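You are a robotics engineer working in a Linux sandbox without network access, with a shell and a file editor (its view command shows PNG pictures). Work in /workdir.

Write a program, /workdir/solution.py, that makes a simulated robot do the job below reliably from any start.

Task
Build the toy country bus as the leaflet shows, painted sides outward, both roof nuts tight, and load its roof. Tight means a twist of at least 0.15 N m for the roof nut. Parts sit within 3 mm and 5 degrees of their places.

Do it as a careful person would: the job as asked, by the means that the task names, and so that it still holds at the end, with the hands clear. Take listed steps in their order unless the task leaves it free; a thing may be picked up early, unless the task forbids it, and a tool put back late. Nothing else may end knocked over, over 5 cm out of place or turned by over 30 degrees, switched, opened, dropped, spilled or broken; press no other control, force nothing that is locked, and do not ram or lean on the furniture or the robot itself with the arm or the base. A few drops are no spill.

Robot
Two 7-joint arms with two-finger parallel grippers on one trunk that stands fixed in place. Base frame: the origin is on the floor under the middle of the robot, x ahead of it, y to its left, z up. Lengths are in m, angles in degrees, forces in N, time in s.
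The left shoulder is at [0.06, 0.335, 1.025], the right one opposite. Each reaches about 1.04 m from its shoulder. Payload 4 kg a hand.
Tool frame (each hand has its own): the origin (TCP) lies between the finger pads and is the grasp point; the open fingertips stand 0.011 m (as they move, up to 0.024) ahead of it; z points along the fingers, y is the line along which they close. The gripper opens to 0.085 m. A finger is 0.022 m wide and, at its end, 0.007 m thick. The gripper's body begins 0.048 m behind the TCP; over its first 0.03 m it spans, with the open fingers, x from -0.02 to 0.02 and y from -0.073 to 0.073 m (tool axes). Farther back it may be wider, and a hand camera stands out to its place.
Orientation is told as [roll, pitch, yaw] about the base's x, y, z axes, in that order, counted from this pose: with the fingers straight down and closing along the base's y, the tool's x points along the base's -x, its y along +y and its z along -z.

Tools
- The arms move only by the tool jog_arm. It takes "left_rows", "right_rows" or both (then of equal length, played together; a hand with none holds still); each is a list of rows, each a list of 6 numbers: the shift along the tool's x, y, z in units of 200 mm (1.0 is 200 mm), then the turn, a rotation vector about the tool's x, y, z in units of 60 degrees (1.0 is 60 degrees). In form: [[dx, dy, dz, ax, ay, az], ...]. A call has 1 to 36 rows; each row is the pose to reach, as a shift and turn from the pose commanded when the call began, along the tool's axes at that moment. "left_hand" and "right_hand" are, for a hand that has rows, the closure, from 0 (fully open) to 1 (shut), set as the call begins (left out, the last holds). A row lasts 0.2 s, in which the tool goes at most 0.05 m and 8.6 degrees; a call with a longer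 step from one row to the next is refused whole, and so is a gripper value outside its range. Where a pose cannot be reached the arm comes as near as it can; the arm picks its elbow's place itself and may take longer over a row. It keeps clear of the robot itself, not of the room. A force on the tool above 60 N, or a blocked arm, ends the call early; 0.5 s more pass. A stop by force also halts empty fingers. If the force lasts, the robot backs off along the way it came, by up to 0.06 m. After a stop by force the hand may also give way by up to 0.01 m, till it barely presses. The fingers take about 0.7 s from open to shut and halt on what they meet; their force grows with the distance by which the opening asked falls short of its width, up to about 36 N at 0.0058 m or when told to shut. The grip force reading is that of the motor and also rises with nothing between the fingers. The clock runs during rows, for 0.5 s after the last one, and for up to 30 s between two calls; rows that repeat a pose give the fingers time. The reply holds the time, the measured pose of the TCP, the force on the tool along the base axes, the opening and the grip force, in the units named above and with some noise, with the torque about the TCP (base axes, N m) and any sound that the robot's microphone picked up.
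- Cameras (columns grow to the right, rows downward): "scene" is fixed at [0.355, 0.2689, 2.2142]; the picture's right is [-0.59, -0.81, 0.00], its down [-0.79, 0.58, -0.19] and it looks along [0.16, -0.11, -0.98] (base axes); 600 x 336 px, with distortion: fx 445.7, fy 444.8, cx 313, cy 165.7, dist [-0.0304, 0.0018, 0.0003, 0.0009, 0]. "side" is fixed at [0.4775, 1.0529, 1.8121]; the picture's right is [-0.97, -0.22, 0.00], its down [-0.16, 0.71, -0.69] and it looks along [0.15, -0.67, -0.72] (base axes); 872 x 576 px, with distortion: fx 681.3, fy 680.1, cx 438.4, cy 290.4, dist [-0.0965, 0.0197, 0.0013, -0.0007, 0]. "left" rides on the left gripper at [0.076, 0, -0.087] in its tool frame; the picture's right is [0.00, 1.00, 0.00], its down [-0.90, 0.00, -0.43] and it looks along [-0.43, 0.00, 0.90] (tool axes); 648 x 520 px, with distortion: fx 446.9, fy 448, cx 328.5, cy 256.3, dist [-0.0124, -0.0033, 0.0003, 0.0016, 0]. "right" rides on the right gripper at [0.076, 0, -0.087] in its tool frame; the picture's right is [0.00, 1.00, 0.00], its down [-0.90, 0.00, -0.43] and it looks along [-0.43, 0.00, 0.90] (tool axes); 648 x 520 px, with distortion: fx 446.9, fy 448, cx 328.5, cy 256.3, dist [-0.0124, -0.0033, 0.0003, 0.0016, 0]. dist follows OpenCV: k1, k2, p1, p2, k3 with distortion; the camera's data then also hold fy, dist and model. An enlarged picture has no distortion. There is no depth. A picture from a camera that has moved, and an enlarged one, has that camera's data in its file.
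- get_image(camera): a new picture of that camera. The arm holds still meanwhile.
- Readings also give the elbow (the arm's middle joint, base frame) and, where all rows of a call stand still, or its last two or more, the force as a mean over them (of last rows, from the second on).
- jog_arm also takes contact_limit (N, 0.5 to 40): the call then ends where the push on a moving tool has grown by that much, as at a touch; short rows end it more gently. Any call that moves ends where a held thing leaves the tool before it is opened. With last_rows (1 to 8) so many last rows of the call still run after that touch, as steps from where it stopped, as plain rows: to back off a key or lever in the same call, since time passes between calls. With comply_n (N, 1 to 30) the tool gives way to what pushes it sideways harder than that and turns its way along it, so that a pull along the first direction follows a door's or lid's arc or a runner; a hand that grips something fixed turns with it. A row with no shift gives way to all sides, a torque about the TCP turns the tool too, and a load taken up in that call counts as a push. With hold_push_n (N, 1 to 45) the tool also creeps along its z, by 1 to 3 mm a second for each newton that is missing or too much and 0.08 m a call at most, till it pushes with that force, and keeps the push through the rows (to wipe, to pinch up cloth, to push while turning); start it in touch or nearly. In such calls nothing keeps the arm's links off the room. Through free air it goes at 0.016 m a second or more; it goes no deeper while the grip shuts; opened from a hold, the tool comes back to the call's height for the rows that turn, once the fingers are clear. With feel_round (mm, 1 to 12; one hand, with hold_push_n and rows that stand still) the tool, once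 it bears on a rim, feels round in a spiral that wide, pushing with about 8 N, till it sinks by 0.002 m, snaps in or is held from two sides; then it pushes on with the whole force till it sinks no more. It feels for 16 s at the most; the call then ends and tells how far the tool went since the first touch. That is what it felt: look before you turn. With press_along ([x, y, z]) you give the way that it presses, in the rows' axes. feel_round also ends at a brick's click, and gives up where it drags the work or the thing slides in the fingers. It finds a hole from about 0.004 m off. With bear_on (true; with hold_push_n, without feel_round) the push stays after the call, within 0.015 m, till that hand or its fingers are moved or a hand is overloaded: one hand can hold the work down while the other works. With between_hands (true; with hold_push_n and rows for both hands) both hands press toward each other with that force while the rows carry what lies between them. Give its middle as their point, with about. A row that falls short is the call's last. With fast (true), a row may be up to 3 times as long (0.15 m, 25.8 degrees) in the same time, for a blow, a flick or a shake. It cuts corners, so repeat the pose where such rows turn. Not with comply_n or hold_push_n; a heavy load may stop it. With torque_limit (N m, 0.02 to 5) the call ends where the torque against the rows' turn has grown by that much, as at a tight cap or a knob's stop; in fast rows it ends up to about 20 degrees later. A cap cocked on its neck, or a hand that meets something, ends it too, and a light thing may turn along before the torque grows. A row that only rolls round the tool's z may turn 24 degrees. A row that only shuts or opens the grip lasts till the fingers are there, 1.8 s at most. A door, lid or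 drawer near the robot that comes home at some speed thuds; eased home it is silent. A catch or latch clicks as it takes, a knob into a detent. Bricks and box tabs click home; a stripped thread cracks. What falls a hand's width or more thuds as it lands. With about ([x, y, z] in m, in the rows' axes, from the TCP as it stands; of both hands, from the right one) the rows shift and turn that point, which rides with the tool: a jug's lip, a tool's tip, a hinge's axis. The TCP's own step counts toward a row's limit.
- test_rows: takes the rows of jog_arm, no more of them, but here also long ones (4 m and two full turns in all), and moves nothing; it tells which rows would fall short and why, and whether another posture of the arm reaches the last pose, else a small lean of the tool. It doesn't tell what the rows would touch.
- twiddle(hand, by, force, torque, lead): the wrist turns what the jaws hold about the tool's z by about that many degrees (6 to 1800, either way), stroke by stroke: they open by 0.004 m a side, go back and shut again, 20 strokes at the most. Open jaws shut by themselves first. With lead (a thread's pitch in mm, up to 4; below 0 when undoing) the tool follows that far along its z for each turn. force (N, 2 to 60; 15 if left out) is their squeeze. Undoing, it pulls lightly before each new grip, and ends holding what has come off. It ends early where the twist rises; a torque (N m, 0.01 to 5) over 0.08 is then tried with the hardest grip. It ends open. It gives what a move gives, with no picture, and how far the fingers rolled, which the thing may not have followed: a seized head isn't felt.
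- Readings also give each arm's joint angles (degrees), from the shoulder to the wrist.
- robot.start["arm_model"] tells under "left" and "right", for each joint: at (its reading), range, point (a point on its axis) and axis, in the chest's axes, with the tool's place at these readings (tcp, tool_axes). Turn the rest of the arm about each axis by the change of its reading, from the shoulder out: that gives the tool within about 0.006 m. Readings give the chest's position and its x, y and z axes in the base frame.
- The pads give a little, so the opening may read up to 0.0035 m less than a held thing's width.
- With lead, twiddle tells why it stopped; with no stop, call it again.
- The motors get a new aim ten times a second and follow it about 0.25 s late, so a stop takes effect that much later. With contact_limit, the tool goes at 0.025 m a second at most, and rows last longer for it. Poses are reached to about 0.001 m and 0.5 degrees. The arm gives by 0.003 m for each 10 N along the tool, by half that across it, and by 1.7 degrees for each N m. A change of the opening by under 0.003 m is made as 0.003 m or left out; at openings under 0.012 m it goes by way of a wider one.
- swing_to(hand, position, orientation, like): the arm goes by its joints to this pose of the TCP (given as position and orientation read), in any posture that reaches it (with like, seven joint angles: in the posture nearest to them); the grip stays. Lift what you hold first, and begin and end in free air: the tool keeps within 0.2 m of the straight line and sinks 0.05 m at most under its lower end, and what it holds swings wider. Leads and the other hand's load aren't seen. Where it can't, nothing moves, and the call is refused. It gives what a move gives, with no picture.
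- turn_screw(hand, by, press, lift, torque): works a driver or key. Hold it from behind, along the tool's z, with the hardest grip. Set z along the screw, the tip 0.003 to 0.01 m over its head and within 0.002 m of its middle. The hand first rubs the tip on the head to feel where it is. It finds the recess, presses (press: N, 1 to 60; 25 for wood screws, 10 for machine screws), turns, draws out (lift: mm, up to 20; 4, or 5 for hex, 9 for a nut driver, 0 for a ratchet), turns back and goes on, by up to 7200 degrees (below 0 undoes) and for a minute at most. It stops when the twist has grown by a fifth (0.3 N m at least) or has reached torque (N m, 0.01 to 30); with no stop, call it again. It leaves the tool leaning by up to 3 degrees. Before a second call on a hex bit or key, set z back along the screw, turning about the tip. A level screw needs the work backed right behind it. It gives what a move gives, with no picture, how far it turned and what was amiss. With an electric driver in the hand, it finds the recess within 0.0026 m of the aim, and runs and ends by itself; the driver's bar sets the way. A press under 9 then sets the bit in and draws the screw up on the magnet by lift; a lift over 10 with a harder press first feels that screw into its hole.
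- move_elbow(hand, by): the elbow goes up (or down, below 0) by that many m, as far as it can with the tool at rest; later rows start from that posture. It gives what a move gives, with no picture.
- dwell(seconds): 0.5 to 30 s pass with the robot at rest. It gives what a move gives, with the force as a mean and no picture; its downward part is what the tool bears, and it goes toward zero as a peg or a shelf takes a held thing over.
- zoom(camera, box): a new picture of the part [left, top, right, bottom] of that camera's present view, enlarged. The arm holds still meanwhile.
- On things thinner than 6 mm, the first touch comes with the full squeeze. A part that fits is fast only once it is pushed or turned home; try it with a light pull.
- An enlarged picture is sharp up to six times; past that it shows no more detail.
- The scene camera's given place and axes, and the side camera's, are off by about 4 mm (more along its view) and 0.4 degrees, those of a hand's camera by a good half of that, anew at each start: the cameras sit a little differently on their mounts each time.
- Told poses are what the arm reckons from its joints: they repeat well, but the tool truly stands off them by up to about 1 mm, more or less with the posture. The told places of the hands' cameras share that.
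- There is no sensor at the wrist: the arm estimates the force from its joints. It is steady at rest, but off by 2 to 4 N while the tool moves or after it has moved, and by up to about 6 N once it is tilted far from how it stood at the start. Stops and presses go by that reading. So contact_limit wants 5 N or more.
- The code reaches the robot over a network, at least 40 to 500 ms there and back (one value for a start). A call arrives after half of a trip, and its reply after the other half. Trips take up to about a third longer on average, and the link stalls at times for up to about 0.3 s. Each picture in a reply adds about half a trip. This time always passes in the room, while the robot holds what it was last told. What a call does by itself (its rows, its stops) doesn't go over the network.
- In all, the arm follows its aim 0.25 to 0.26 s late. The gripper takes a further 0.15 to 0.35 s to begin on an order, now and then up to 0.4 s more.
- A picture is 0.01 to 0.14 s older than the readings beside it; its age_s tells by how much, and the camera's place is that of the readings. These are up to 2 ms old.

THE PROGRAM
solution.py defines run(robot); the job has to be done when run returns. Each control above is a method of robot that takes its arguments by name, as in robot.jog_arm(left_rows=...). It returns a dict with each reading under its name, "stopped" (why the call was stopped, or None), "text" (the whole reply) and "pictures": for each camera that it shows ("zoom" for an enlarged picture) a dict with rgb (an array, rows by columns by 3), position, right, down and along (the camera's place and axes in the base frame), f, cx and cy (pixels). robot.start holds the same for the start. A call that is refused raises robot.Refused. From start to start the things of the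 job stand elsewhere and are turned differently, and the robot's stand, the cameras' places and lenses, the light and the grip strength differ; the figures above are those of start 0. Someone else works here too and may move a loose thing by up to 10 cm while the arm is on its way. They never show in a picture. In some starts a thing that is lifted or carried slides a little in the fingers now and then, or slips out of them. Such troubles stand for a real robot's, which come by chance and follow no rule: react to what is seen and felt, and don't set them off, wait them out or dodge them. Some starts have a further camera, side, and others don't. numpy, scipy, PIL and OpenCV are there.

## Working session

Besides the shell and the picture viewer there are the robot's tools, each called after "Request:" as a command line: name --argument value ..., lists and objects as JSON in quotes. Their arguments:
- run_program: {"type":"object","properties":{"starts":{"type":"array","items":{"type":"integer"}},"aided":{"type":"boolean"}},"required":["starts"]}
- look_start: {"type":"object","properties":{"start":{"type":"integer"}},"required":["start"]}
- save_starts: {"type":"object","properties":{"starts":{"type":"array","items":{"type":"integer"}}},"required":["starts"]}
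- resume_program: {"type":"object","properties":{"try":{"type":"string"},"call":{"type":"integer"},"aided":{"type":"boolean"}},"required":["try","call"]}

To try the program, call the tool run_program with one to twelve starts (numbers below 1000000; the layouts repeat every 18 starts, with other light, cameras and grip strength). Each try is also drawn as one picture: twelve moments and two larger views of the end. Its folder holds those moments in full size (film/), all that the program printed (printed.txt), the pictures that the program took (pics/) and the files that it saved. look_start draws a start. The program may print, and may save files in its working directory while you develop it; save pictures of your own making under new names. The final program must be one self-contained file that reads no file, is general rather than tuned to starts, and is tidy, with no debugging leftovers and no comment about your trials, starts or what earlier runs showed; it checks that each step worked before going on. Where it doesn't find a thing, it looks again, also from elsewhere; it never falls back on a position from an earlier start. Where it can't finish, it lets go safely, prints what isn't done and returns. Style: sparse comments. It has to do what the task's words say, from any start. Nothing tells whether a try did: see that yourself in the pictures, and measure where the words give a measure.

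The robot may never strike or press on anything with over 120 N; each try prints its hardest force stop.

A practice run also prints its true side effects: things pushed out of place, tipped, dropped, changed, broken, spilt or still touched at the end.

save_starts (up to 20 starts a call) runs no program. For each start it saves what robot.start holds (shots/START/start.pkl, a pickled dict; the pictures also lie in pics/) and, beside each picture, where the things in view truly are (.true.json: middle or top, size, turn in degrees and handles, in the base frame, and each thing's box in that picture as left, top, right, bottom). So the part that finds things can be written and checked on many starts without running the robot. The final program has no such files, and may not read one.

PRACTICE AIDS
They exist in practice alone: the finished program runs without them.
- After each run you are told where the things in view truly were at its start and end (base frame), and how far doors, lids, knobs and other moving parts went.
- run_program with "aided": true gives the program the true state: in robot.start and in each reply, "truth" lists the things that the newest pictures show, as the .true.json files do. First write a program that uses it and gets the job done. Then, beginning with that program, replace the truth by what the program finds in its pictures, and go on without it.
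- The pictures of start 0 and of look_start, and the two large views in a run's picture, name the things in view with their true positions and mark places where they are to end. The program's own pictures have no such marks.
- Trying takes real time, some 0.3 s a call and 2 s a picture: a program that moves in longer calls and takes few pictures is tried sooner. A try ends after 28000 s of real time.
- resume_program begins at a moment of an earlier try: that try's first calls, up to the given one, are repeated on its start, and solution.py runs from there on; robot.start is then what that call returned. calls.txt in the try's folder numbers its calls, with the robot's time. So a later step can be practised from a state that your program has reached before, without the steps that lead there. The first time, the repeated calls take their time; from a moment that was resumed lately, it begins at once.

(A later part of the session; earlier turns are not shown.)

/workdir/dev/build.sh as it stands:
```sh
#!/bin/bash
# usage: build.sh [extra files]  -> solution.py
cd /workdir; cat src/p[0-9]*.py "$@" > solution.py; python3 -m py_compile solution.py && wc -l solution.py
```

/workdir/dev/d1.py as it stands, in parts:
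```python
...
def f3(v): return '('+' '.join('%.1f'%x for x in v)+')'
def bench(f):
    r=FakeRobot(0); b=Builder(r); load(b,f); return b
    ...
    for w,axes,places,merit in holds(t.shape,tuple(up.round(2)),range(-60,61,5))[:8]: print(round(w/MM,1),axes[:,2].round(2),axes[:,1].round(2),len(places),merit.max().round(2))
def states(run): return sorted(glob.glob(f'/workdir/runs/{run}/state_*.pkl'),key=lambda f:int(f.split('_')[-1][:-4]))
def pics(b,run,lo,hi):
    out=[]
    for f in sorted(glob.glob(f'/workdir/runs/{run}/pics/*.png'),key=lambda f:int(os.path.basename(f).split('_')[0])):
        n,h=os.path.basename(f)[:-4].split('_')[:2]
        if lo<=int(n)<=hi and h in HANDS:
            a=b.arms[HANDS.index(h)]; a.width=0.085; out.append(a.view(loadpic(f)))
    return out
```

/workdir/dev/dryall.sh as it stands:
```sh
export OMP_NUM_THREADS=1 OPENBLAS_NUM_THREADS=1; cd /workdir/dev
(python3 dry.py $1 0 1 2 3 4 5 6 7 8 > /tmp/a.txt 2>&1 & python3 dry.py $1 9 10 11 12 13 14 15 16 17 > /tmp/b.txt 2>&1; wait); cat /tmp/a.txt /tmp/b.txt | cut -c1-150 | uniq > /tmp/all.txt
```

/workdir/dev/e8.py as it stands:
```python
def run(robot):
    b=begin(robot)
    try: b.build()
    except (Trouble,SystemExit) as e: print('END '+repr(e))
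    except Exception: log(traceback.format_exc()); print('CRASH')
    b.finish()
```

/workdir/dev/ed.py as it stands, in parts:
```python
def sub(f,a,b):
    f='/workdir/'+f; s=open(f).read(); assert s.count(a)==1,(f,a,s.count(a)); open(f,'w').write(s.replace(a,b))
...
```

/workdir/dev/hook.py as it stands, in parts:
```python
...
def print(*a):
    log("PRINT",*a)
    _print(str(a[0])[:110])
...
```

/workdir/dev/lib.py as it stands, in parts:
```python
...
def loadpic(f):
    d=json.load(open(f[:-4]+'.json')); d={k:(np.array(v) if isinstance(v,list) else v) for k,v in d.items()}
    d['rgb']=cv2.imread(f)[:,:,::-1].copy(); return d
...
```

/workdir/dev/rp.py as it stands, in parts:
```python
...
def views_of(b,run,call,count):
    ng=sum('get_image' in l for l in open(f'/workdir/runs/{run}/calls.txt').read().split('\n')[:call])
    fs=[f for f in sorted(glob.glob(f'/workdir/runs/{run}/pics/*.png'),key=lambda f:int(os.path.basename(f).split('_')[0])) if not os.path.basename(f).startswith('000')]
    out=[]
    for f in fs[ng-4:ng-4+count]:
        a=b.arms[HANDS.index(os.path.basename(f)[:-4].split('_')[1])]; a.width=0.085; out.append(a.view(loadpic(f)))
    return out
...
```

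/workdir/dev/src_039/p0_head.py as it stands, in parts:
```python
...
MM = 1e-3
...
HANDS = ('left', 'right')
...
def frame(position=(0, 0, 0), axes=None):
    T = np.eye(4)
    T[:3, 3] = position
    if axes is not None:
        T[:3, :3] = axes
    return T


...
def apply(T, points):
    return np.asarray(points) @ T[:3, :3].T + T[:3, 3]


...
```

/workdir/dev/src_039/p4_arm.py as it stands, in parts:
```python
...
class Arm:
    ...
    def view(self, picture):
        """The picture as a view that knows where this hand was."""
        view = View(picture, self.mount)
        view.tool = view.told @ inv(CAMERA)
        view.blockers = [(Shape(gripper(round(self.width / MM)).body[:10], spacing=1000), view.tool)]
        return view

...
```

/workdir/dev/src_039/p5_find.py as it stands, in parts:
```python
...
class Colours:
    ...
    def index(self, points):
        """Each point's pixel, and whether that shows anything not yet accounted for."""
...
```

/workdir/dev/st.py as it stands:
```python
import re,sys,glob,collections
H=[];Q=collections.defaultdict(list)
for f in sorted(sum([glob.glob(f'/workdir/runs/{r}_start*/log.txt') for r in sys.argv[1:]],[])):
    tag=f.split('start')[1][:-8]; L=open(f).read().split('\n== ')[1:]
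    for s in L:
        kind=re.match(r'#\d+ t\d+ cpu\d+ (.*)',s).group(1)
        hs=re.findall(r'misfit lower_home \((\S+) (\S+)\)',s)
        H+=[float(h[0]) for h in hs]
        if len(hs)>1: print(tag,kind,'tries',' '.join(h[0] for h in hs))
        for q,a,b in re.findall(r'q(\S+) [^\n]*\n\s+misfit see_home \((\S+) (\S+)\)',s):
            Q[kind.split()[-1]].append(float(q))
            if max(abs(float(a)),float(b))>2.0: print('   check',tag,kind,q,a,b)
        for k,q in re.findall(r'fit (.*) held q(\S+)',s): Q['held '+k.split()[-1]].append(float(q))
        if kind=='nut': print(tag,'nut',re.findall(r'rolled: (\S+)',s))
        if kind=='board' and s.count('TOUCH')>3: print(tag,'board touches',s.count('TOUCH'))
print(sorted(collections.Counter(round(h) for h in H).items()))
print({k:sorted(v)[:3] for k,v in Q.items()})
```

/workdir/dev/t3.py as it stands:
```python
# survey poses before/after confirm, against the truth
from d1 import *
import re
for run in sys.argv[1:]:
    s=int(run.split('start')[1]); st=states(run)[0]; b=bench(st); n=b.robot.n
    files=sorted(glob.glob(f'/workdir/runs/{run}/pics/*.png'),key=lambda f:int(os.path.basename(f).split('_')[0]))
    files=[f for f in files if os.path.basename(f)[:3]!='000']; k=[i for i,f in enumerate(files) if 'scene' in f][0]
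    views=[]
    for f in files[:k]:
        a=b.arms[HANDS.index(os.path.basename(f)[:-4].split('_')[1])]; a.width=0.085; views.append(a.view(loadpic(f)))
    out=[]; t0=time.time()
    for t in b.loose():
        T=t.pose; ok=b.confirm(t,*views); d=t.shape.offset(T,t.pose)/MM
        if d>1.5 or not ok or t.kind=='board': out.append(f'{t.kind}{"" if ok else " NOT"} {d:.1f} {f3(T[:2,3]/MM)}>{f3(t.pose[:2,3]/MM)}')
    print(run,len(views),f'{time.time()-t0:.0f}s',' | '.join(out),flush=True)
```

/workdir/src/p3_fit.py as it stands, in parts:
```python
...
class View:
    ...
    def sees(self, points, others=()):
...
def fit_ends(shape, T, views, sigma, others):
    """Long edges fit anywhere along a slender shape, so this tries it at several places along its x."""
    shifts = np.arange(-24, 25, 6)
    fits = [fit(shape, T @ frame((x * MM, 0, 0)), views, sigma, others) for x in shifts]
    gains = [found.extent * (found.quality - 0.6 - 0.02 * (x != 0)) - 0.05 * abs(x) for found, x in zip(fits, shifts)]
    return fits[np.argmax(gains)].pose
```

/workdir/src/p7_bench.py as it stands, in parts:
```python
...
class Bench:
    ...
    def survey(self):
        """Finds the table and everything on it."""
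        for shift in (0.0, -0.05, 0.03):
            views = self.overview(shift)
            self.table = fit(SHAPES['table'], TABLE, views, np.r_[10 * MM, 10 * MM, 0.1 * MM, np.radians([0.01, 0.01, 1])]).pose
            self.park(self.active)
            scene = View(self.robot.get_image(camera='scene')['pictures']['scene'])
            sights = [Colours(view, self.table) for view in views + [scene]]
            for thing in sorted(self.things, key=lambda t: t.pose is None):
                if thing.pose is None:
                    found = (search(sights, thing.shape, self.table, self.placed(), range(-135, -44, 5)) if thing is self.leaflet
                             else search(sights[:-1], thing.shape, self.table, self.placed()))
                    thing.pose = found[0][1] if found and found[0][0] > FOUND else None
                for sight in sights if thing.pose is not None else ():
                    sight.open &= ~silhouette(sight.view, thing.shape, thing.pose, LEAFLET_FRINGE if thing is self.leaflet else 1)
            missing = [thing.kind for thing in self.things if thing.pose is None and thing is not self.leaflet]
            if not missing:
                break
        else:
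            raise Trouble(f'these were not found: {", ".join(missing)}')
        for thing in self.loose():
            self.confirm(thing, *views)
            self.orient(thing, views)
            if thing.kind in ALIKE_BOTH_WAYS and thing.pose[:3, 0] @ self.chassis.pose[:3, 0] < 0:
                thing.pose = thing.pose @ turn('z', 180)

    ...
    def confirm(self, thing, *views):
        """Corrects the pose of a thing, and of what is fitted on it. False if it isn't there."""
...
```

```bash
cd /workdir/dev; cat > t4.py <<'E'
from d1 import *
import re
for run in sys.argv[1:]:
    R=f'/workdir/runs/{run}/'; L=open(R+'log.txt').read()
    calls=[int(l.split()[0]) for l in open(R+'calls.txt') if l.strip().endswith('get_image')]
    files=sorted(glob.glob(R+'pics/*.png'),key=lambda f:int(os.path.basename(f).split('_')[0])); files=[f for f in files if os.path.basename(f)[:3]!='000']
    if len(calls)!=len(files): print(run,len(calls),len(files)); continue
    pic=dict(zip(calls,files))
    for m in re.finditer(r'== #(\d+) [^\n]*\n #\d+ t\d+ take board [^\n]*from \((\S+) (\S+)\)[^\n]*\n(?:     #[^\n]*\n)*   #(\d+) fit board',L):
        b=bench(R+f'state_{m[1]}.pkl'); t=min((t for t in b.things if t.kind=='board'),key=lambda t:np.hypot(t.pose[0,3]/MM-float(m[2]),t.pose[1,3]/MM-float(m[3])))
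        f=pic[int(m[4])]; a=b.arms[HANDS.index(os.path.basename(f)[:-4].split('_')[1])]; a.width=0.024; v=a.view(loadpic(f)); T=t.pose; out=[]
        ends=v.sees(apply(T,[(93.5*MM,0,22*MM),(-93.5*MM,0,22*MM)])).sum()
        for x in (0,4,-4,9,-9,16,-16):
            t.pose=T@frame((x*MM,0,0)); b.confirm(t,v); out.append((inv(T)@t.pose)[0,3]/MM)
        print(run,m[4],'ends',ends,f3(out),flush=True)
E
export OMP_NUM_THREADS=1 OPENBLAS_NUM_THREADS=1; cd /workdir/runs; A=$(ls -d 041_start* 034_start*); B=$(ls -d 039_start* 028_start*); cd ../dev; (timeout 560 python3 t4.py $A > /tmp/a.txt 2>&1 & timeout 560 python3 t4.py $B > /tmp/b.txt 2>&1; wait); cat /tmp/a.txt /tmp/b.txt | cut -c1-160
```

```text
034_start330 132 ends 1 (-0.1 4.0 1.0 9.2 3.0 -1.2 1.0)
034_start330 326 ends 1 (0.9 4.0 1.7 2.3 2.2 -2.0 1.7)
034_start331 134 ends 1 (-0.8 4.1 -4.0 8.8 8.9 16.1 8.1)
034_start331 359 ends 1 (-0.6 4.0 -4.0 -2.0 -2.0 -1.5 2.0)
034_start332 125 ends 1 (1.2 3.0 2.0 8.8 2.6 3.2 2.0)
034_start332 325 ends 1 (-0.3 -1.3 -4.2 -2.9 -2.4 -1.3 -4.2)
034_start333 131 ends 1 (1.1 2.6 1.8 2.2 2.4 3.1 1.8)
034_start333 332 ends 2 (-1.3 -1.4 -4.0 -1.5 -1.5 -1.4 0.1)
034_start334 119 ends 1 (0.7 4.9 7.2 9.2 9.1 10.1 7.2)
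034_start334 306 ends 1 (-0.6 4.0 -4.0 -2.0 -2.0 -1.4 2.0)
034_start335 133 ends 1 (-0.5 4.5 -3.9 -1.9 -2.0 -1.5 2.1)
034_start335 337 ends 1 (-0.1 -1.2 -4.0 9.0 -2.9 -1.2 1.2)
041_start510 131 ends 1 (-0.4 4.0 1.8 8.9 -2.0 -1.4 1.8)
041_start510 326 ends 1 (-0.4 -1.4 -4.1 -2.8 -9.0 -1.3 -3.9)
041_start511 132 ends 1 (0.9 4.3 1.7 8.9 2.2 4.1 1.7)
041_start511 366 ends 1 (0.5 3.9 -4.0 2.1 2.0 -1.8 1.4)
041_start512 131 ends 1 (1.0 4.0 7.9 8.3 2.3 4.0 7.9)
041_start512 327 ends 1 (0.1 -8.9 -3.9 -9.4 -9.5 -8.9 -9.8)
041_start512 392 ends 1 (1.5 3.4 2.3 3.0 3.1 3.6 3.3)
041_start512 447 ends 1 (0.1 4.3 0.3 0.3 2.3 3.0 0.3)
041_start513 131 ends 1 (-0.1 4.1 1.1 9.4 3.3 4.1 1.0)
041_start513 317 ends 1 (0.4 3.8 1.3 8.7 2.0 15.9 1.3)
041_start514 130 ends 1 (-19.8 -17.6 -25.2 -17.4 -34.2 -6.5 -37.3)
041_start514 148 ends 1 (1.1 3.0 1.9 2.4 2.5 3.9 1.9)
041_start514 347 ends 1 (0.2 3.9 1.2 9.1 3.0 -1.1 1.2)
041_start515 135 ends 1 (1.0 3.1 2.2 8.6 2.7 3.3 2.2)
041_start515 180 ends 1 (0.1 2.3 1.5 2.0 2.1 2.5 1.4)
041_start515 379 ends 1 (0.2 4.0 1.1 9.1 2.9 -1.0 1.1)
028_start324 164 ends 1 (-0.4 -1.4 -4.1 -2.1 -9.0 -1.4 -4.0)
028_start324 386 ends 1 (-1.2 -2.0 -2.8 -2.5 -2.5 -2.0 -3.1)
028_start325 131 ends 1 (5.3 4.4 8.3 9.2 9.1 16.2 8.3)
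028_start325 445 ends 1 (-1.4 -2.1 -2.9 -2.6 -2.6 -2.1 -3.2)
028_start326 134 ends 1 (1.3 2.7 2.0 8.9 2.5 3.0 2.0)
028_start326 328 ends 1 (-0.3 -1.3 -3.7 9.0 -3.1 -1.3 1.5)
028_start327 132 ends 1 (0.6 3.8 1.5 8.5 2.1 3.8 1.5)
028_start327 427 ends 1 (-0.2 4.0 1.0 8.7 2.8 16.1 1.1)
028_start328 143 ends 1 (-0.3 4.4 8.1 8.7 3.1 10.1 8.1)
028_start328 327 ends 1 (-1.0 -1.8 -2.7 -2.3 -2.4 -1.8 -3.8)
028_start328 356 ends 1 (0.7 2.7 1.8 2.2 2.4 2.8 1.8)
028_start329 180 ends 1 (0.1 4.3 1.2 8.7 3.0 4.2 1.2)
028_start329 377 ends 1 (-1.1 -1.6 -1.6 -1.7 -1.7 -1.6 -3.1)
039_start504 136 ends 1 (-0.2 3.9 1.1 3.1 -9.0 -1.2 1.1)
039_start504 334 ends 1 (-0.0 3.9 1.0 8.9 3.1 -1.1 1.0)
039_start505 131 ends 1 (1.1 2.6 1.8 8.5 8.7 16.0 1.8)
039_start505 346 ends 1 (-0.6 -1.5 -4.2 -2.1 -2.1 -1.5 -4.1)
039_start506 138 ends 1 (-1.3 4.0 -2.7 8.9 8.9 16.1 8.1)
039_start506 360 ends 1 (0.4 4.0 -3.9 2.1 -2.8 -2.0 1.4)
039_start507 136 ends 1 (-0.3 3.9 1.1 2.9 2.9 -1.2 2.2)
039_start507 336 ends 1 (-0.1 4.0 1.0 8.9 -9.0 -1.1 1.0)
039_start508 154 ends 1 (0.8 4.0 1.6 9.3 9.3 10.0 1.6)
039_start508 351 ends 1 (-0.5 3.9 -3.9 8.8 -2.0 -1.4 1.9)
039_start509 141 ends 1 (0.7 2.3 1.5 8.9 2.1 4.3 1.5)
039_start509 376 ends 1 (0.2 -1.2 -4.1 2.2 -3.1 -1.4 1.3)
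```

```bash
cd /workdir/dev; python3 - <<'E'
from ed import *
sub('src/p3_fit.py','''    shifts = np.arange(-24, 25, 6)
''','''    shifts = np.r_[0, -21:-4:2, 5:22:2]
''')
sub('src/p3_fit.py','''found.quality - 0.6 - 0.02 * (x != 0)) - 0.05 * abs(x) for''','''found.quality - 0.6 - 0.012 * (x != 0)) - 0.05 * abs(x) for''')
E
sed -i "s/for x in (0,4,-4,9,-9,16,-16):/sg=1 if v.sees(apply(T,[(93.5*MM,0,22*MM)]))[0] else -1\n        for x in np.array((0,7,-7,10,-10,16,-16))*sg:/; s/out.append((inv(T)@t.pose)\[0,3\]\/MM)/out.append(sg*(inv(T)@t.pose)[0,3]\/MM)/" t4.py
export OMP_NUM_THREADS=1 OPENBLAS_NUM_THREADS=1; cd /workdir/runs; A=$(ls -d 041_start* 034_start*); B=$(ls -d 039_start* 028_start*); cd ../dev; (timeout 560 python3 t4.py $A > /tmp/a.txt 2>&1 & timeout 560 python3 t4.py $B > /tmp/b.txt 2>&1; wait); cat /tmp/a.txt /tmp/b.txt | cut -c10-160 | paste - - ; grep -A12 "side board" /workdir/shots/0/pics/000_scene.true.json | head -20 | tr -d '\n ' | cut -c1-300
```

```text
330 132 ends 1 (-0.1 -0.1 -0.1 0.5 0.4 0.4 0.4)	330 326 ends 1 (-0.9 -0.7 -0.7 -1.2 -1.2 -1.2 -1.2)
331 134 ends 1 (-0.8 6.6 -0.7 10.3 8.9 8.9 -1.2)	331 359 ends 1 (-0.6 -0.5 -0.5 0.1 0.1 0.0 0.1)
332 125 ends 1 (1.2 7.5 2.0 9.2 7.5 7.4 2.6)	332 325 ends 1 (0.3 1.3 1.3 0.8 0.8 0.8 0.8)
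333 131 ends 1 (1.1 1.9 0.8 1.3 1.3 1.3 1.3)	333 332 ends 2 (-1.3 -1.2 -1.4 -1.3 -1.5 -1.3 -1.3)
334 119 ends 1 (0.7 6.6 7.2 9.9 2.0 9.0 2.0)	334 306 ends 1 (-0.6 -0.4 -1.4 -0.9 -0.9 -0.9 -0.9)
335 133 ends 1 (-0.5 -0.4 -1.4 -0.9 -0.9 -1.0 -0.9)	335 337 ends 1 (0.1 1.3 1.2 0.6 -0.5 0.6 -0.4)
510 131 ends 1 (-0.4 6.3 -0.3 -0.6 0.2 0.2 0.3)	510 326 ends 1 (0.4 1.4 0.2 0.9 0.8 0.6 0.8)
511 132 ends 1 (0.9 7.3 0.6 4.9 1.2 1.2 1.2)	511 366 ends 1 (-0.5 -0.3 -1.4 0.2 0.2 0.2 0.2)
512 131 ends 1 (1.0 7.4 4.0 4.6 2.3 8.4 2.3)	512 327 ends 1 (-9.4 -8.9 -7.2 -9.4 -9.8 -3.1 -10.3)
512 392 ends 1 (-1.5 -2.6 -5.1 -2.3 -3.0 -2.7 -2.9)	512 447 ends 1 (0.1 0.2 0.1 0.2 0.0 0.2 0.0)
513 131 ends 1 (-0.1 7.2 -0.0 0.4 -0.6 0.4 -0.6)	513 317 ends 1 (0.4 6.8 0.3 0.8 0.9 1.9 0.8)
514 130 ends 1 (-16.8 -12.7 -28.7 -12.6 -31.7 -3.8 -32.4)	514 148 ends 1 (1.1 1.9 1.9 2.5 1.4 2.5 1.4)
514 347 ends 1 (0.2 0.1 0.2 0.6 0.6 0.6 0.6)	515 135 ends 1 (1.0 7.6 2.2 2.7 2.7 2.7 2.7)
515 180 ends 1 (0.1 1.4 1.4 0.6 0.7 0.5 0.7)	515 379 ends 1 (0.2 0.1 0.1 0.6 -0.4 0.5 -0.4)
324 164 ends 1 (0.4 7.0 0.3 10.0 -0.3 0.8 -0.3)	324 386 ends 1 (1.2 2.1 2.0 2.6 1.5 2.5 1.4)
325 131 ends 1 (4.7 7.1 4.2 9.8 4.7 4.8 4.7)	325 445 ends 1 (1.4 2.1 3.2 2.6 1.6 2.6 1.6)
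326 134 ends 1 (1.3 6.7 2.0 2.5 2.5 2.5 2.5)	326 328 ends 1 (0.3 0.3 0.3 0.8 0.8 0.8 0.8)
327 132 ends 1 (0.6 6.9 1.5 1.0 1.0 1.0 1.0)	327 427 ends 1 (-0.2 7.3 -0.2 -0.7 -0.7 -0.7 -0.7)
328 143 ends 1 (-0.3 7.1 8.1 10.2 10.8 10.8 5.0)	328 327 ends 1 (1.0 1.8 1.8 1.3 1.3 1.3 1.3)
328 356 ends 1 (0.7 1.7 0.4 0.8 1.1 0.8 1.1)	329 180 ends 1 (0.1 6.9 1.2 0.7 0.6 0.6 0.6)
329 377 ends 1 (1.1 1.6 1.6 1.7 1.7 1.7 1.7)	504 136 ends 1 (-0.2 1.0 -1.2 -0.6 -0.7 -0.6 -0.7)
504 334 ends 1 (-0.0 0.0 0.1 0.4 -0.5 0.5 -0.5)	505 131 ends 1 (1.1 6.3 11.7 10.4 10.9 10.9 1.3)
505 346 ends 1 (0.6 1.5 1.5 1.1 1.0 1.0 1.0)	506 138 ends 1 (-1.3 6.9 -2.0 9.6 -1.5 9.0 -1.6)
506 360 ends 1 (-0.4 -0.4 -1.4 0.2 0.2 0.2 0.2)	507 136 ends 1 (-0.3 6.7 -0.2 0.4 0.3 0.3 0.3)
507 336 ends 1 (-0.1 1.0 1.0 0.4 -0.5 0.4 -0.6)	508 154 ends 1 (0.8 6.8 0.5 9.9 6.9 9.3 1.1)
508 351 ends 1 (-0.5 -0.4 -1.4 0.1 0.1 0.1 0.1)	509 141 ends 1 (0.7 7.2 1.5 1.1 1.0 1.1 1.0)
509 376 ends 1 (-0.2 -0.2 -1.3 -0.7 -0.7 -0.8 -0.7)	
{"time_s":0.0,"things":[{"name":"buschassis","centre":[0.777,0.073,0.769],"size":[0.336,0.136,0.059],"yaw":-92.0,"tilt":0,"foot_top_z":[0.74,0.799],"box":[233,78,334,158]},{"name":"radiatorgrille","centre":[0.589,0.514,0.761],"size":[0.024,0.09,0.042],"yaw":-86.0,"tilt":0,"foot_top_z":[0.74,0.782],"
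```

```bash
cd /workdir/dev; export OMP_NUM_THREADS=1 OPENBLAS_NUM_THREADS=1; (timeout 500 python3 t3.py 041_start512 041_start510 039_start509 028_start325 026_start323 034_start331 > /tmp/c.txt 2>&1; cat /tmp/c.txt | cut -c1-200); timeout 400 bash dryall.sh; grep -v "^layout" /tmp/all.txt | grep -E "FAIL|!|Trouble|Error" | sort | uniq -c | head -20; grep -c takes /tmp/all.txt; cd ..; dev/build.sh dev/hook.py dev/e8.py
```

```text
041_start512 8 12s roof 1.9 (814.9 411.9)>(815.0 412.3) | board 2.2 (593.4 40.5)>(593.2 38.4) | board 8.3 (631.0 58.3)>(631.5 66.5)
041_start510 8 12s board 0.3 (630.3 60.6)>(630.3 60.8) | board 0.1 (557.4 76.4)>(557.4 76.4)
039_start509 8 12s board 1.1 (573.4 59.6)>(573.7 59.4) | board 2.7 (646.2 55.3)>(647.5 54.9)
028_start325 8 12s board 0.2 (554.7 44.0)>(554.7 44.1) | board 2.0 (626.3 40.6)>(626.4 42.6)
026_start323 8 12s board 1.9 (618.9 31.7)>(619.7 31.9) | board 0.4 (564.7 59.6)>(564.8 59.7)
034_start331 8 12s board 1.2 (631.8 55.9)>(631.5 54.8) | board 0.1 (581.9 43.7)>(581.9 43.8)
18
2125 solution.py
```

Request:
run_program --starts '[516,517,518,519,520,521]'

```text
start 516: the program ran to its end; ended at 1481 s after 698 calls; force stops 0; side effects: none; picture: runs/042_start516/film.png
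truly, at the start (base frame, m): bus chassis middle [0.744, 0.073, 0.769], turned -89.0 degrees; radiator grille middle [0.59, 0.492, 0.761], turned -67.0 degrees; bus bonnet middle [0.592, 0.236, 0.76], turned -72.0 degrees; windscreen frame middle [0.589, 0.412, 0.792], turned -85.0 degrees; bus tailboard middle [0.625, 0.36, 0.792], turned -107.0 degrees; green bus seat middle [0.592, -0.079, 0.765], turned -118.0 degrees; orange bus seat middle [0.602, -0.225, 0.765], turned -90.0 degrees; purple bus seat middle [0.607, -0.158, 0.765], turned -107.0 degrees; teal bus seat middle [0.592, -0.293, 0.765], turned -64.0 degrees; bus side board middle [0.576, 0.085, 0.751], turned -79.0 degrees; bus side board middle [0.637, 0.061, 0.751], turned -96.0 degrees; bus roof middle [0.762, 0.455, 0.751], turned -87.0 degrees; roof crest middle [0.588, 0.306, 0.751], turned -89.0 degrees; bus ladder middle [0.583, -0.376, 0.792], turned -83.0 degrees; toy coffee sack middle [0.694, -0.139, 0.755], turned -77.0 degrees; toy orange load middle [0.704, -0.224, 0.754], turned -116.0 degrees
truly, at the end (base frame, m): bus chassis middle [0.619, -0.023, 0.769], turned -90.0 degrees; radiator grille middle [0.619, 0.141, 0.811], turned -90.0 degrees; bus bonnet middle [0.619, 0.1, 0.81], turned -91.0 degrees; windscreen frame middle [0.619, 0.06, 0.842], turned -91.0 degrees; bus tailboard middle [0.619, -0.145, 0.842], turned -91.0 degrees; green bus seat middle [0.619, 0.023, 0.815], turned -90.0 degrees; orange bus seat middle [0.619, -0.019, 0.815], turned -90.0 degrees; purple bus seat middle [0.619, -0.061, 0.815], turned -90.0 degrees; teal bus seat middle [0.619, -0.103, 0.815], turned -90.0 degrees; bus side board middle [0.664, -0.041, 0.801], turned 90.0 degrees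; bus side board middle [0.574, -0.042, 0.801], turned -90.0 degrees; bus roof middle [0.619, -0.034, 0.889], turned -90.0 degrees; roof crest middle [0.619, 0.087, 0.898], turned -90.0 degrees; bus ladder middle [0.645, -0.178, 0.842], turned -90.0 degrees; toy coffee sack middle [0.597, 0.011, 0.902], turned -90.0 degrees; toy orange load middle [0.641, 0.012, 0.901], turned -89.0 degrees
The bus is built and loaded.

start 517: the program ran to its end; ended at 1492 s after 683 calls; force stops 0; side effects: none; picture: runs/042_start517/film.png
truly, at the start (base frame, m): bus chassis middle [0.779, 0.06, 0.769], turned -83.0 degrees; radiator grille middle [0.657, 0.516, 0.761], turned -87.0 degrees; bus bonnet middle [0.609, 0.212, 0.76], turned -91.0 degrees; windscreen frame middle [0.664, 0.454, 0.792], turned -69.0 degrees; bus tailboard middle [0.651, 0.355, 0.792], turned -69.0 degrees; green bus seat middle [0.584, -0.069, 0.765], turned -83.0 degrees; orange bus seat middle [0.612, -0.211, 0.765], turned -108.0 degrees; purple bus seat middle [0.59, -0.14, 0.765], turned -93.0 degrees; teal bus seat middle [0.579, -0.277, 0.765], turned -106.0 degrees; bus side board middle [0.55, 0.064, 0.751], turned -91.0 degrees; bus side board middle [0.668, 0.108, 0.751], turned -90.0 degrees; bus roof middle [0.83, 0.43, 0.751], turned -70.0 degrees; roof crest middle [0.611, 0.285, 0.751], turned -106.0 degrees; bus ladder middle [0.626, -0.339, 0.792], turned -113.0 degrees; toy coffee sack middle [0.655, -0.082, 0.755], turned -90.0 degrees; toy orange load middle [0.695, -0.229, 0.754], turned -82.0 degrees
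truly, at the end (base frame, m): bus chassis middle [0.621, -0.027, 0.769], turned -90.0 degrees; radiator grille middle [0.62, 0.137, 0.811], turned -89.0 degrees; bus bonnet middle [0.621, 0.095, 0.81], turned -91.0 degrees; windscreen frame middle [0.62, 0.056, 0.842], turned -90.0 degrees; bus tailboard middle [0.623, -0.149, 0.842], turned -90.0 degrees; green bus seat middle [0.622, 0.019, 0.815], turned -90.0 degrees; orange bus seat middle [0.622, -0.023, 0.815], turned -90.0 degrees; purple bus seat middle [0.622, -0.065, 0.815], turned -90.0 degrees; teal bus seat middle [0.622, -0.107, 0.815], turned -90.0 degrees; bus side board middle [0.667, -0.045, 0.801], turned 91.0 degrees; bus side board middle [0.577, -0.046, 0.801], turned -90.0 degrees; bus roof middle [0.622, -0.038, 0.889], turned -89.0 degrees; roof crest middle [0.62, 0.083, 0.898], turned -89.0 degrees; bus ladder middle [0.649, -0.182, 0.842], turned -90.0 degrees; toy coffee sack middle [0.6, 0.007, 0.902], turned -89.0 degrees; toy orange load middle [0.643, 0.007, 0.901], turned -89.0 degrees
Trouble: the board is not where it was.
The bus is built and loaded.

start 518: the program ran to its end; ended at 1961 s after 898 calls; force stops 0; side effects: none; picture: runs/042_start518/film.png
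truly, at the start (base frame, m): bus chassis middle [0.754, 0.075, 0.769], turned -88.0 degrees; radiator grille middle [0.595, 0.547, 0.761], turned -115.0 degrees; bus bonnet middle [0.568, 0.222, 0.76], turned -85.0 degrees; windscreen frame middle [0.622, 0.458, 0.792], turned -76.0 degrees; bus tailboard middle [0.63, 0.368, 0.792], turned -75.0 degrees; green bus seat middle [0.624, -0.1, 0.765], turned -78.0 degrees; orange bus seat middle [0.602, -0.225, 0.765], turned -84.0 degrees; purple bus seat middle [0.615, -0.164, 0.765], turned -76.0 degrees; teal bus seat middle [0.589, -0.294, 0.765], turned -119.0 degrees; bus side board middle [0.584, 0.039, 0.751], turned -93.0 degrees; bus side board middle [0.63, 0.08, 0.751], turned -82.0 degrees; bus roof middle [0.767, 0.425, 0.751], turned -91.0 degrees; roof crest middle [0.623, 0.29, 0.751], turned -91.0 degrees; bus ladder middle [0.624, -0.397, 0.792], turned -107.0 degrees; toy coffee sack middle [0.714, -0.159, 0.755], turned -96.0 degrees; toy orange load middle [0.7, -0.246, 0.754], turned -112.0 degrees
truly, at the end (base frame, m): bus chassis middle [0.62, -0.027, 0.769], turned -89.0 degrees; radiator grille middle [0.618, 0.137, 0.811], turned -89.0 degrees; bus bonnet middle [0.619, 0.095, 0.81], turned -89.0 degrees; windscreen frame middle [0.619, 0.056, 0.842], turned -90.0 degrees; bus tailboard middle [0.621, -0.149, 0.842], turned -90.0 degrees; orange bus seat middle [0.619, -0.023, 0.815], turned -90.0 degrees; purple bus seat middle [0.62, -0.065, 0.815], turned -89.0 degrees; teal bus seat middle [0.621, -0.107, 0.815], turned -89.0 degrees; bus side board middle [0.665, -0.045, 0.801], turned 91.0 degrees; bus side board middle [0.575, -0.046, 0.801], turned -89.0 degrees; bus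 roof middle [0.62, -0.039, 0.889], turned -89.0 degrees; roof crest middle [0.618, 0.083, 0.898], turned -89.0 degrees; bus ladder middle [0.648, -0.182, 0.842], turned -89.0 degrees; toy coffee sack middle [0.598, 0.006, 0.902], turned -89.0 degrees; toy orange load middle [0.641, 0.007, 0.901], turned -89.0 degrees; toy suitcase middle [0.644, -0.053, 0.904], turned -89.0 degrees
Trouble: the purple seat did not go onto its pegs.
Trouble: the right arm was stopped: stopped in row 1 (right hand): the held thing left the tool; the commanded
Trouble: the left arm was stopped: stopped in row 4 (left hand): the held thing left the tool; the commanded p
Trouble: the right arm was stopped: stopped in row 5 (right hand): the held thing left the tool; the commanded
The bus is built and loaded.

start 519: the program ran to its end; ended at 1511 s after 689 calls; force stops 0; side effects: none; picture: runs/042_start519/film.png
truly, at the start (base frame, m): bus chassis middle [0.78, 0.058, 0.769], turned -87.0 degrees; radiator grille middle [0.658, 0.57, 0.761], turned -106.0 degrees; bus bonnet middle [0.636, 0.246, 0.76], turned -87.0 degrees; windscreen frame middle [0.613, 0.447, 0.792], turned -111.0 degrees; bus tailboard middle [0.629, 0.386, 0.792], turned -91.0 degrees; green bus seat middle [0.64, -0.085, 0.765], turned -71.0 degrees; orange bus seat middle [0.578, -0.238, 0.765], turned -91.0 degrees; purple bus seat middle [0.586, -0.174, 0.765], turned -109.0 degrees; teal bus seat middle [0.611, -0.299, 0.765], turned -90.0 degrees; bus side board middle [0.562, 0.024, 0.751], turned -95.0 degrees; bus side board middle [0.648, 0.075, 0.751], turned -88.0 degrees; bus roof middle [0.787, 0.436, 0.751], turned -85.0 degrees; roof crest middle [0.594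, 0.325, 0.751], turned -105.0 degrees; bus ladder middle [0.666, -0.367, 0.792], turned -87.0 degrees; toy coffee sack middle [0.693, -0.17, 0.755], turned -85.0 degrees; toy orange load middle [0.717, -0.237, 0.754], turned -86.0 degrees
truly, at the end (base frame, m): bus chassis middle [0.618, -0.024, 0.769], turned -90.0 degrees; radiator grille middle [0.618, 0.14, 0.811], turned -90.0 degrees; bus bonnet middle [0.618, 0.098, 0.81], turned -91.0 degrees; windscreen frame middle [0.617, 0.058, 0.842], turned -90.0 degrees; bus tailboard middle [0.619, -0.146, 0.842], turned -90.0 degrees; green bus seat middle [0.618, 0.022, 0.815], turned -90.0 degrees; orange bus seat middle [0.618, -0.021, 0.815], turned -90.0 degrees; purple bus seat middle [0.618, -0.062, 0.815], turned -90.0 degrees; teal bus seat middle [0.619, -0.105, 0.815], turned -90.0 degrees; bus side board middle [0.663, -0.043, 0.801], turned 90.0 degrees; bus side board middle [0.573, -0.043, 0.801], turned -90.0 degrees; bus roof middle [0.619, -0.036, 0.889], turned -89.0 degrees; roof crest middle [0.617, 0.085, 0.898], turned -89.0 degrees; bus ladder middle [0.645, -0.18, 0.842], turned -90.0 degrees; toy coffee sack middle [0.596, 0.009, 0.902], turned -89.0 degrees; toy orange load middle [0.64, 0.009, 0.901], turned -89.0 degrees
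Trouble: the crest is not where it was.
Trouble: the right arm was stopped: stopped in row 5 (right hand): the held thing left the tool; the commanded
The bus is built and loaded.

start 520: the program ran to its end; ended at 1408 s after 659 calls; force stops 0; side effects: none; picture: runs/042_start520/film.png
truly, at the start (base frame, m): bus chassis middle [0.74, 0.09, 0.769], turned -86.0 degrees; radiator grille middle [0.606, 0.546, 0.761], turned -72.0 degrees; bus bonnet middle [0.6, 0.248, 0.76], turned -103.0 degrees; windscreen frame middle [0.593, 0.444, 0.792], turned -97.0 degrees; bus tailboard middle [0.614, 0.363, 0.792], turned -116.0 degrees; green bus seat middle [0.594, -0.075, 0.765], turned -85.0 degrees; orange bus seat middle [0.63, -0.225, 0.765], turned -99.0 degrees; purple bus seat middle [0.585, -0.171, 0.765], turned -95.0 degrees; teal bus seat middle [0.58, -0.301, 0.765], turned -81.0 degrees; bus side board middle [0.58, 0.098, 0.751], turned -83.0 degrees; bus side board middle [0.629, 0.066, 0.751], turned -89.0 degrees; bus roof middle [0.777, 0.418, 0.751], turned -78.0 degrees; roof crest middle [0.601, 0.309, 0.751], turned -88.0 degrees; bus ladder middle [0.578, -0.365, 0.792], turned -58.0 degrees; toy coffee sack middle [0.71, -0.145, 0.755], turned -80.0 degrees; toy orange load middle [0.7, -0.223, 0.754], turned -89.0 degrees
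truly, at the end (base frame, m): bus chassis middle [0.619, -0.026, 0.769], turned -89.0 degrees; radiator grille middle [0.617, 0.138, 0.811], turned -89.0 degrees; bus bonnet middle [0.618, 0.097, 0.81], turned -91.0 degrees; windscreen frame middle [0.618, 0.057, 0.842], turned -89.0 degrees; bus tailboard middle [0.621, -0.148, 0.842], turned -90.0 degrees; green bus seat middle [0.619, 0.02, 0.815], turned -89.0 degrees; orange bus seat middle [0.619, -0.022, 0.815], turned -89.0 degrees; purple bus seat middle [0.62, -0.064, 0.815], turned -89.0 degrees; teal bus seat middle [0.62, -0.106, 0.815], turned -89.0 degrees; bus side board middle [0.575, -0.045, 0.801], turned -89.0 degrees; bus side board middle [0.665, -0.044, 0.801], turned 91.0 degrees; bus roof middle [0.619, -0.037, 0.889], turned -89.0 degrees; roof crest middle [0.616, 0.084, 0.898], turned -89.0 degrees; bus ladder middle [0.647, -0.181, 0.842], turned -89.0 degrees; toy coffee sack middle [0.596, 0.008, 0.902], turned -89.0 degrees; toy orange load middle [0.64, 0.009, 0.901], turned -89.0 degrees
Trouble: the board is not where it was.
The bus is built and loaded.

start 521: the program ran to its end; ended at 1488 s after 665 calls; force stops 0; side effects: none; picture: runs/042_start521/film.png
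truly, at the start (base frame, m): bus chassis middle [0.727, 0.08, 0.769], turned -91.0 degrees; radiator grille middle [0.599, 0.547, 0.761], turned -104.0 degrees; bus bonnet middle [0.578, 0.204, 0.76], turned -73.0 degrees; windscreen frame middle [0.613, 0.445, 0.792], turned -104.0 degrees; bus tailboard middle [0.604, 0.362, 0.792], turned -89.0 degrees; green bus seat middle [0.594, -0.094, 0.765], turned -96.0 degrees; orange bus seat middle [0.629, -0.23, 0.765], turned -109.0 degrees; purple bus seat middle [0.591, -0.164, 0.765], turned -90.0 degrees; teal bus seat middle [0.621, -0.294, 0.765], turned -91.0 degrees; bus side board middle [0.565, 0.06, 0.751], turned -90.0 degrees; bus side board middle [0.619, 0.032, 0.751], turned -97.0 degrees; bus roof middle [0.74, 0.403, 0.751], turned -90.0 degrees; roof crest middle [0.613, 0.288, 0.751], turned -98.0 degrees; bus ladder middle [0.581, -0.392, 0.792], turned -70.0 degrees; toy coffee sack middle [0.721, -0.133, 0.755], turned -83.0 degrees; toy orange load middle [0.719, -0.221, 0.754], turned -95.0 degrees
truly, at the end (base frame, m): bus chassis middle [0.618, -0.027, 0.769], turned -89.0 degrees; radiator grille middle [0.616, 0.137, 0.811], turned -90.0 degrees; bus bonnet middle [0.616, 0.095, 0.81], turned -90.0 degrees; windscreen frame middle [0.617, 0.056, 0.842], turned -90.0 degrees; bus tailboard middle [0.62, -0.149, 0.842], turned -90.0 degrees; green bus seat middle [0.618, 0.019, 0.815], turned -89.0 degrees; orange bus seat middle [0.618, -0.023, 0.815], turned -89.0 degrees; purple bus seat middle [0.619, -0.065, 0.815], turned -89.0 degrees; teal bus seat middle [0.619, -0.107, 0.815], turned -89.0 degrees; bus side board middle [0.663, -0.045, 0.801], turned 91.0 degrees;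 bus side board middle [0.573, -0.046, 0.801], turned -89.0 degrees; bus roof middle [0.619, -0.038, 0.89], turned -89.0 degrees; roof crest middle [0.616, 0.083, 0.898], turned -89.0 degrees; bus ladder middle [0.646, -0.182, 0.842], turned -89.0 degrees; toy coffee sack middle [0.596, 0.007, 0.903], turned -89.0 degrees; toy orange load middle [0.639, 0.007, 0.901], turned -89.0 degrees
The bus is built and loaded.
```

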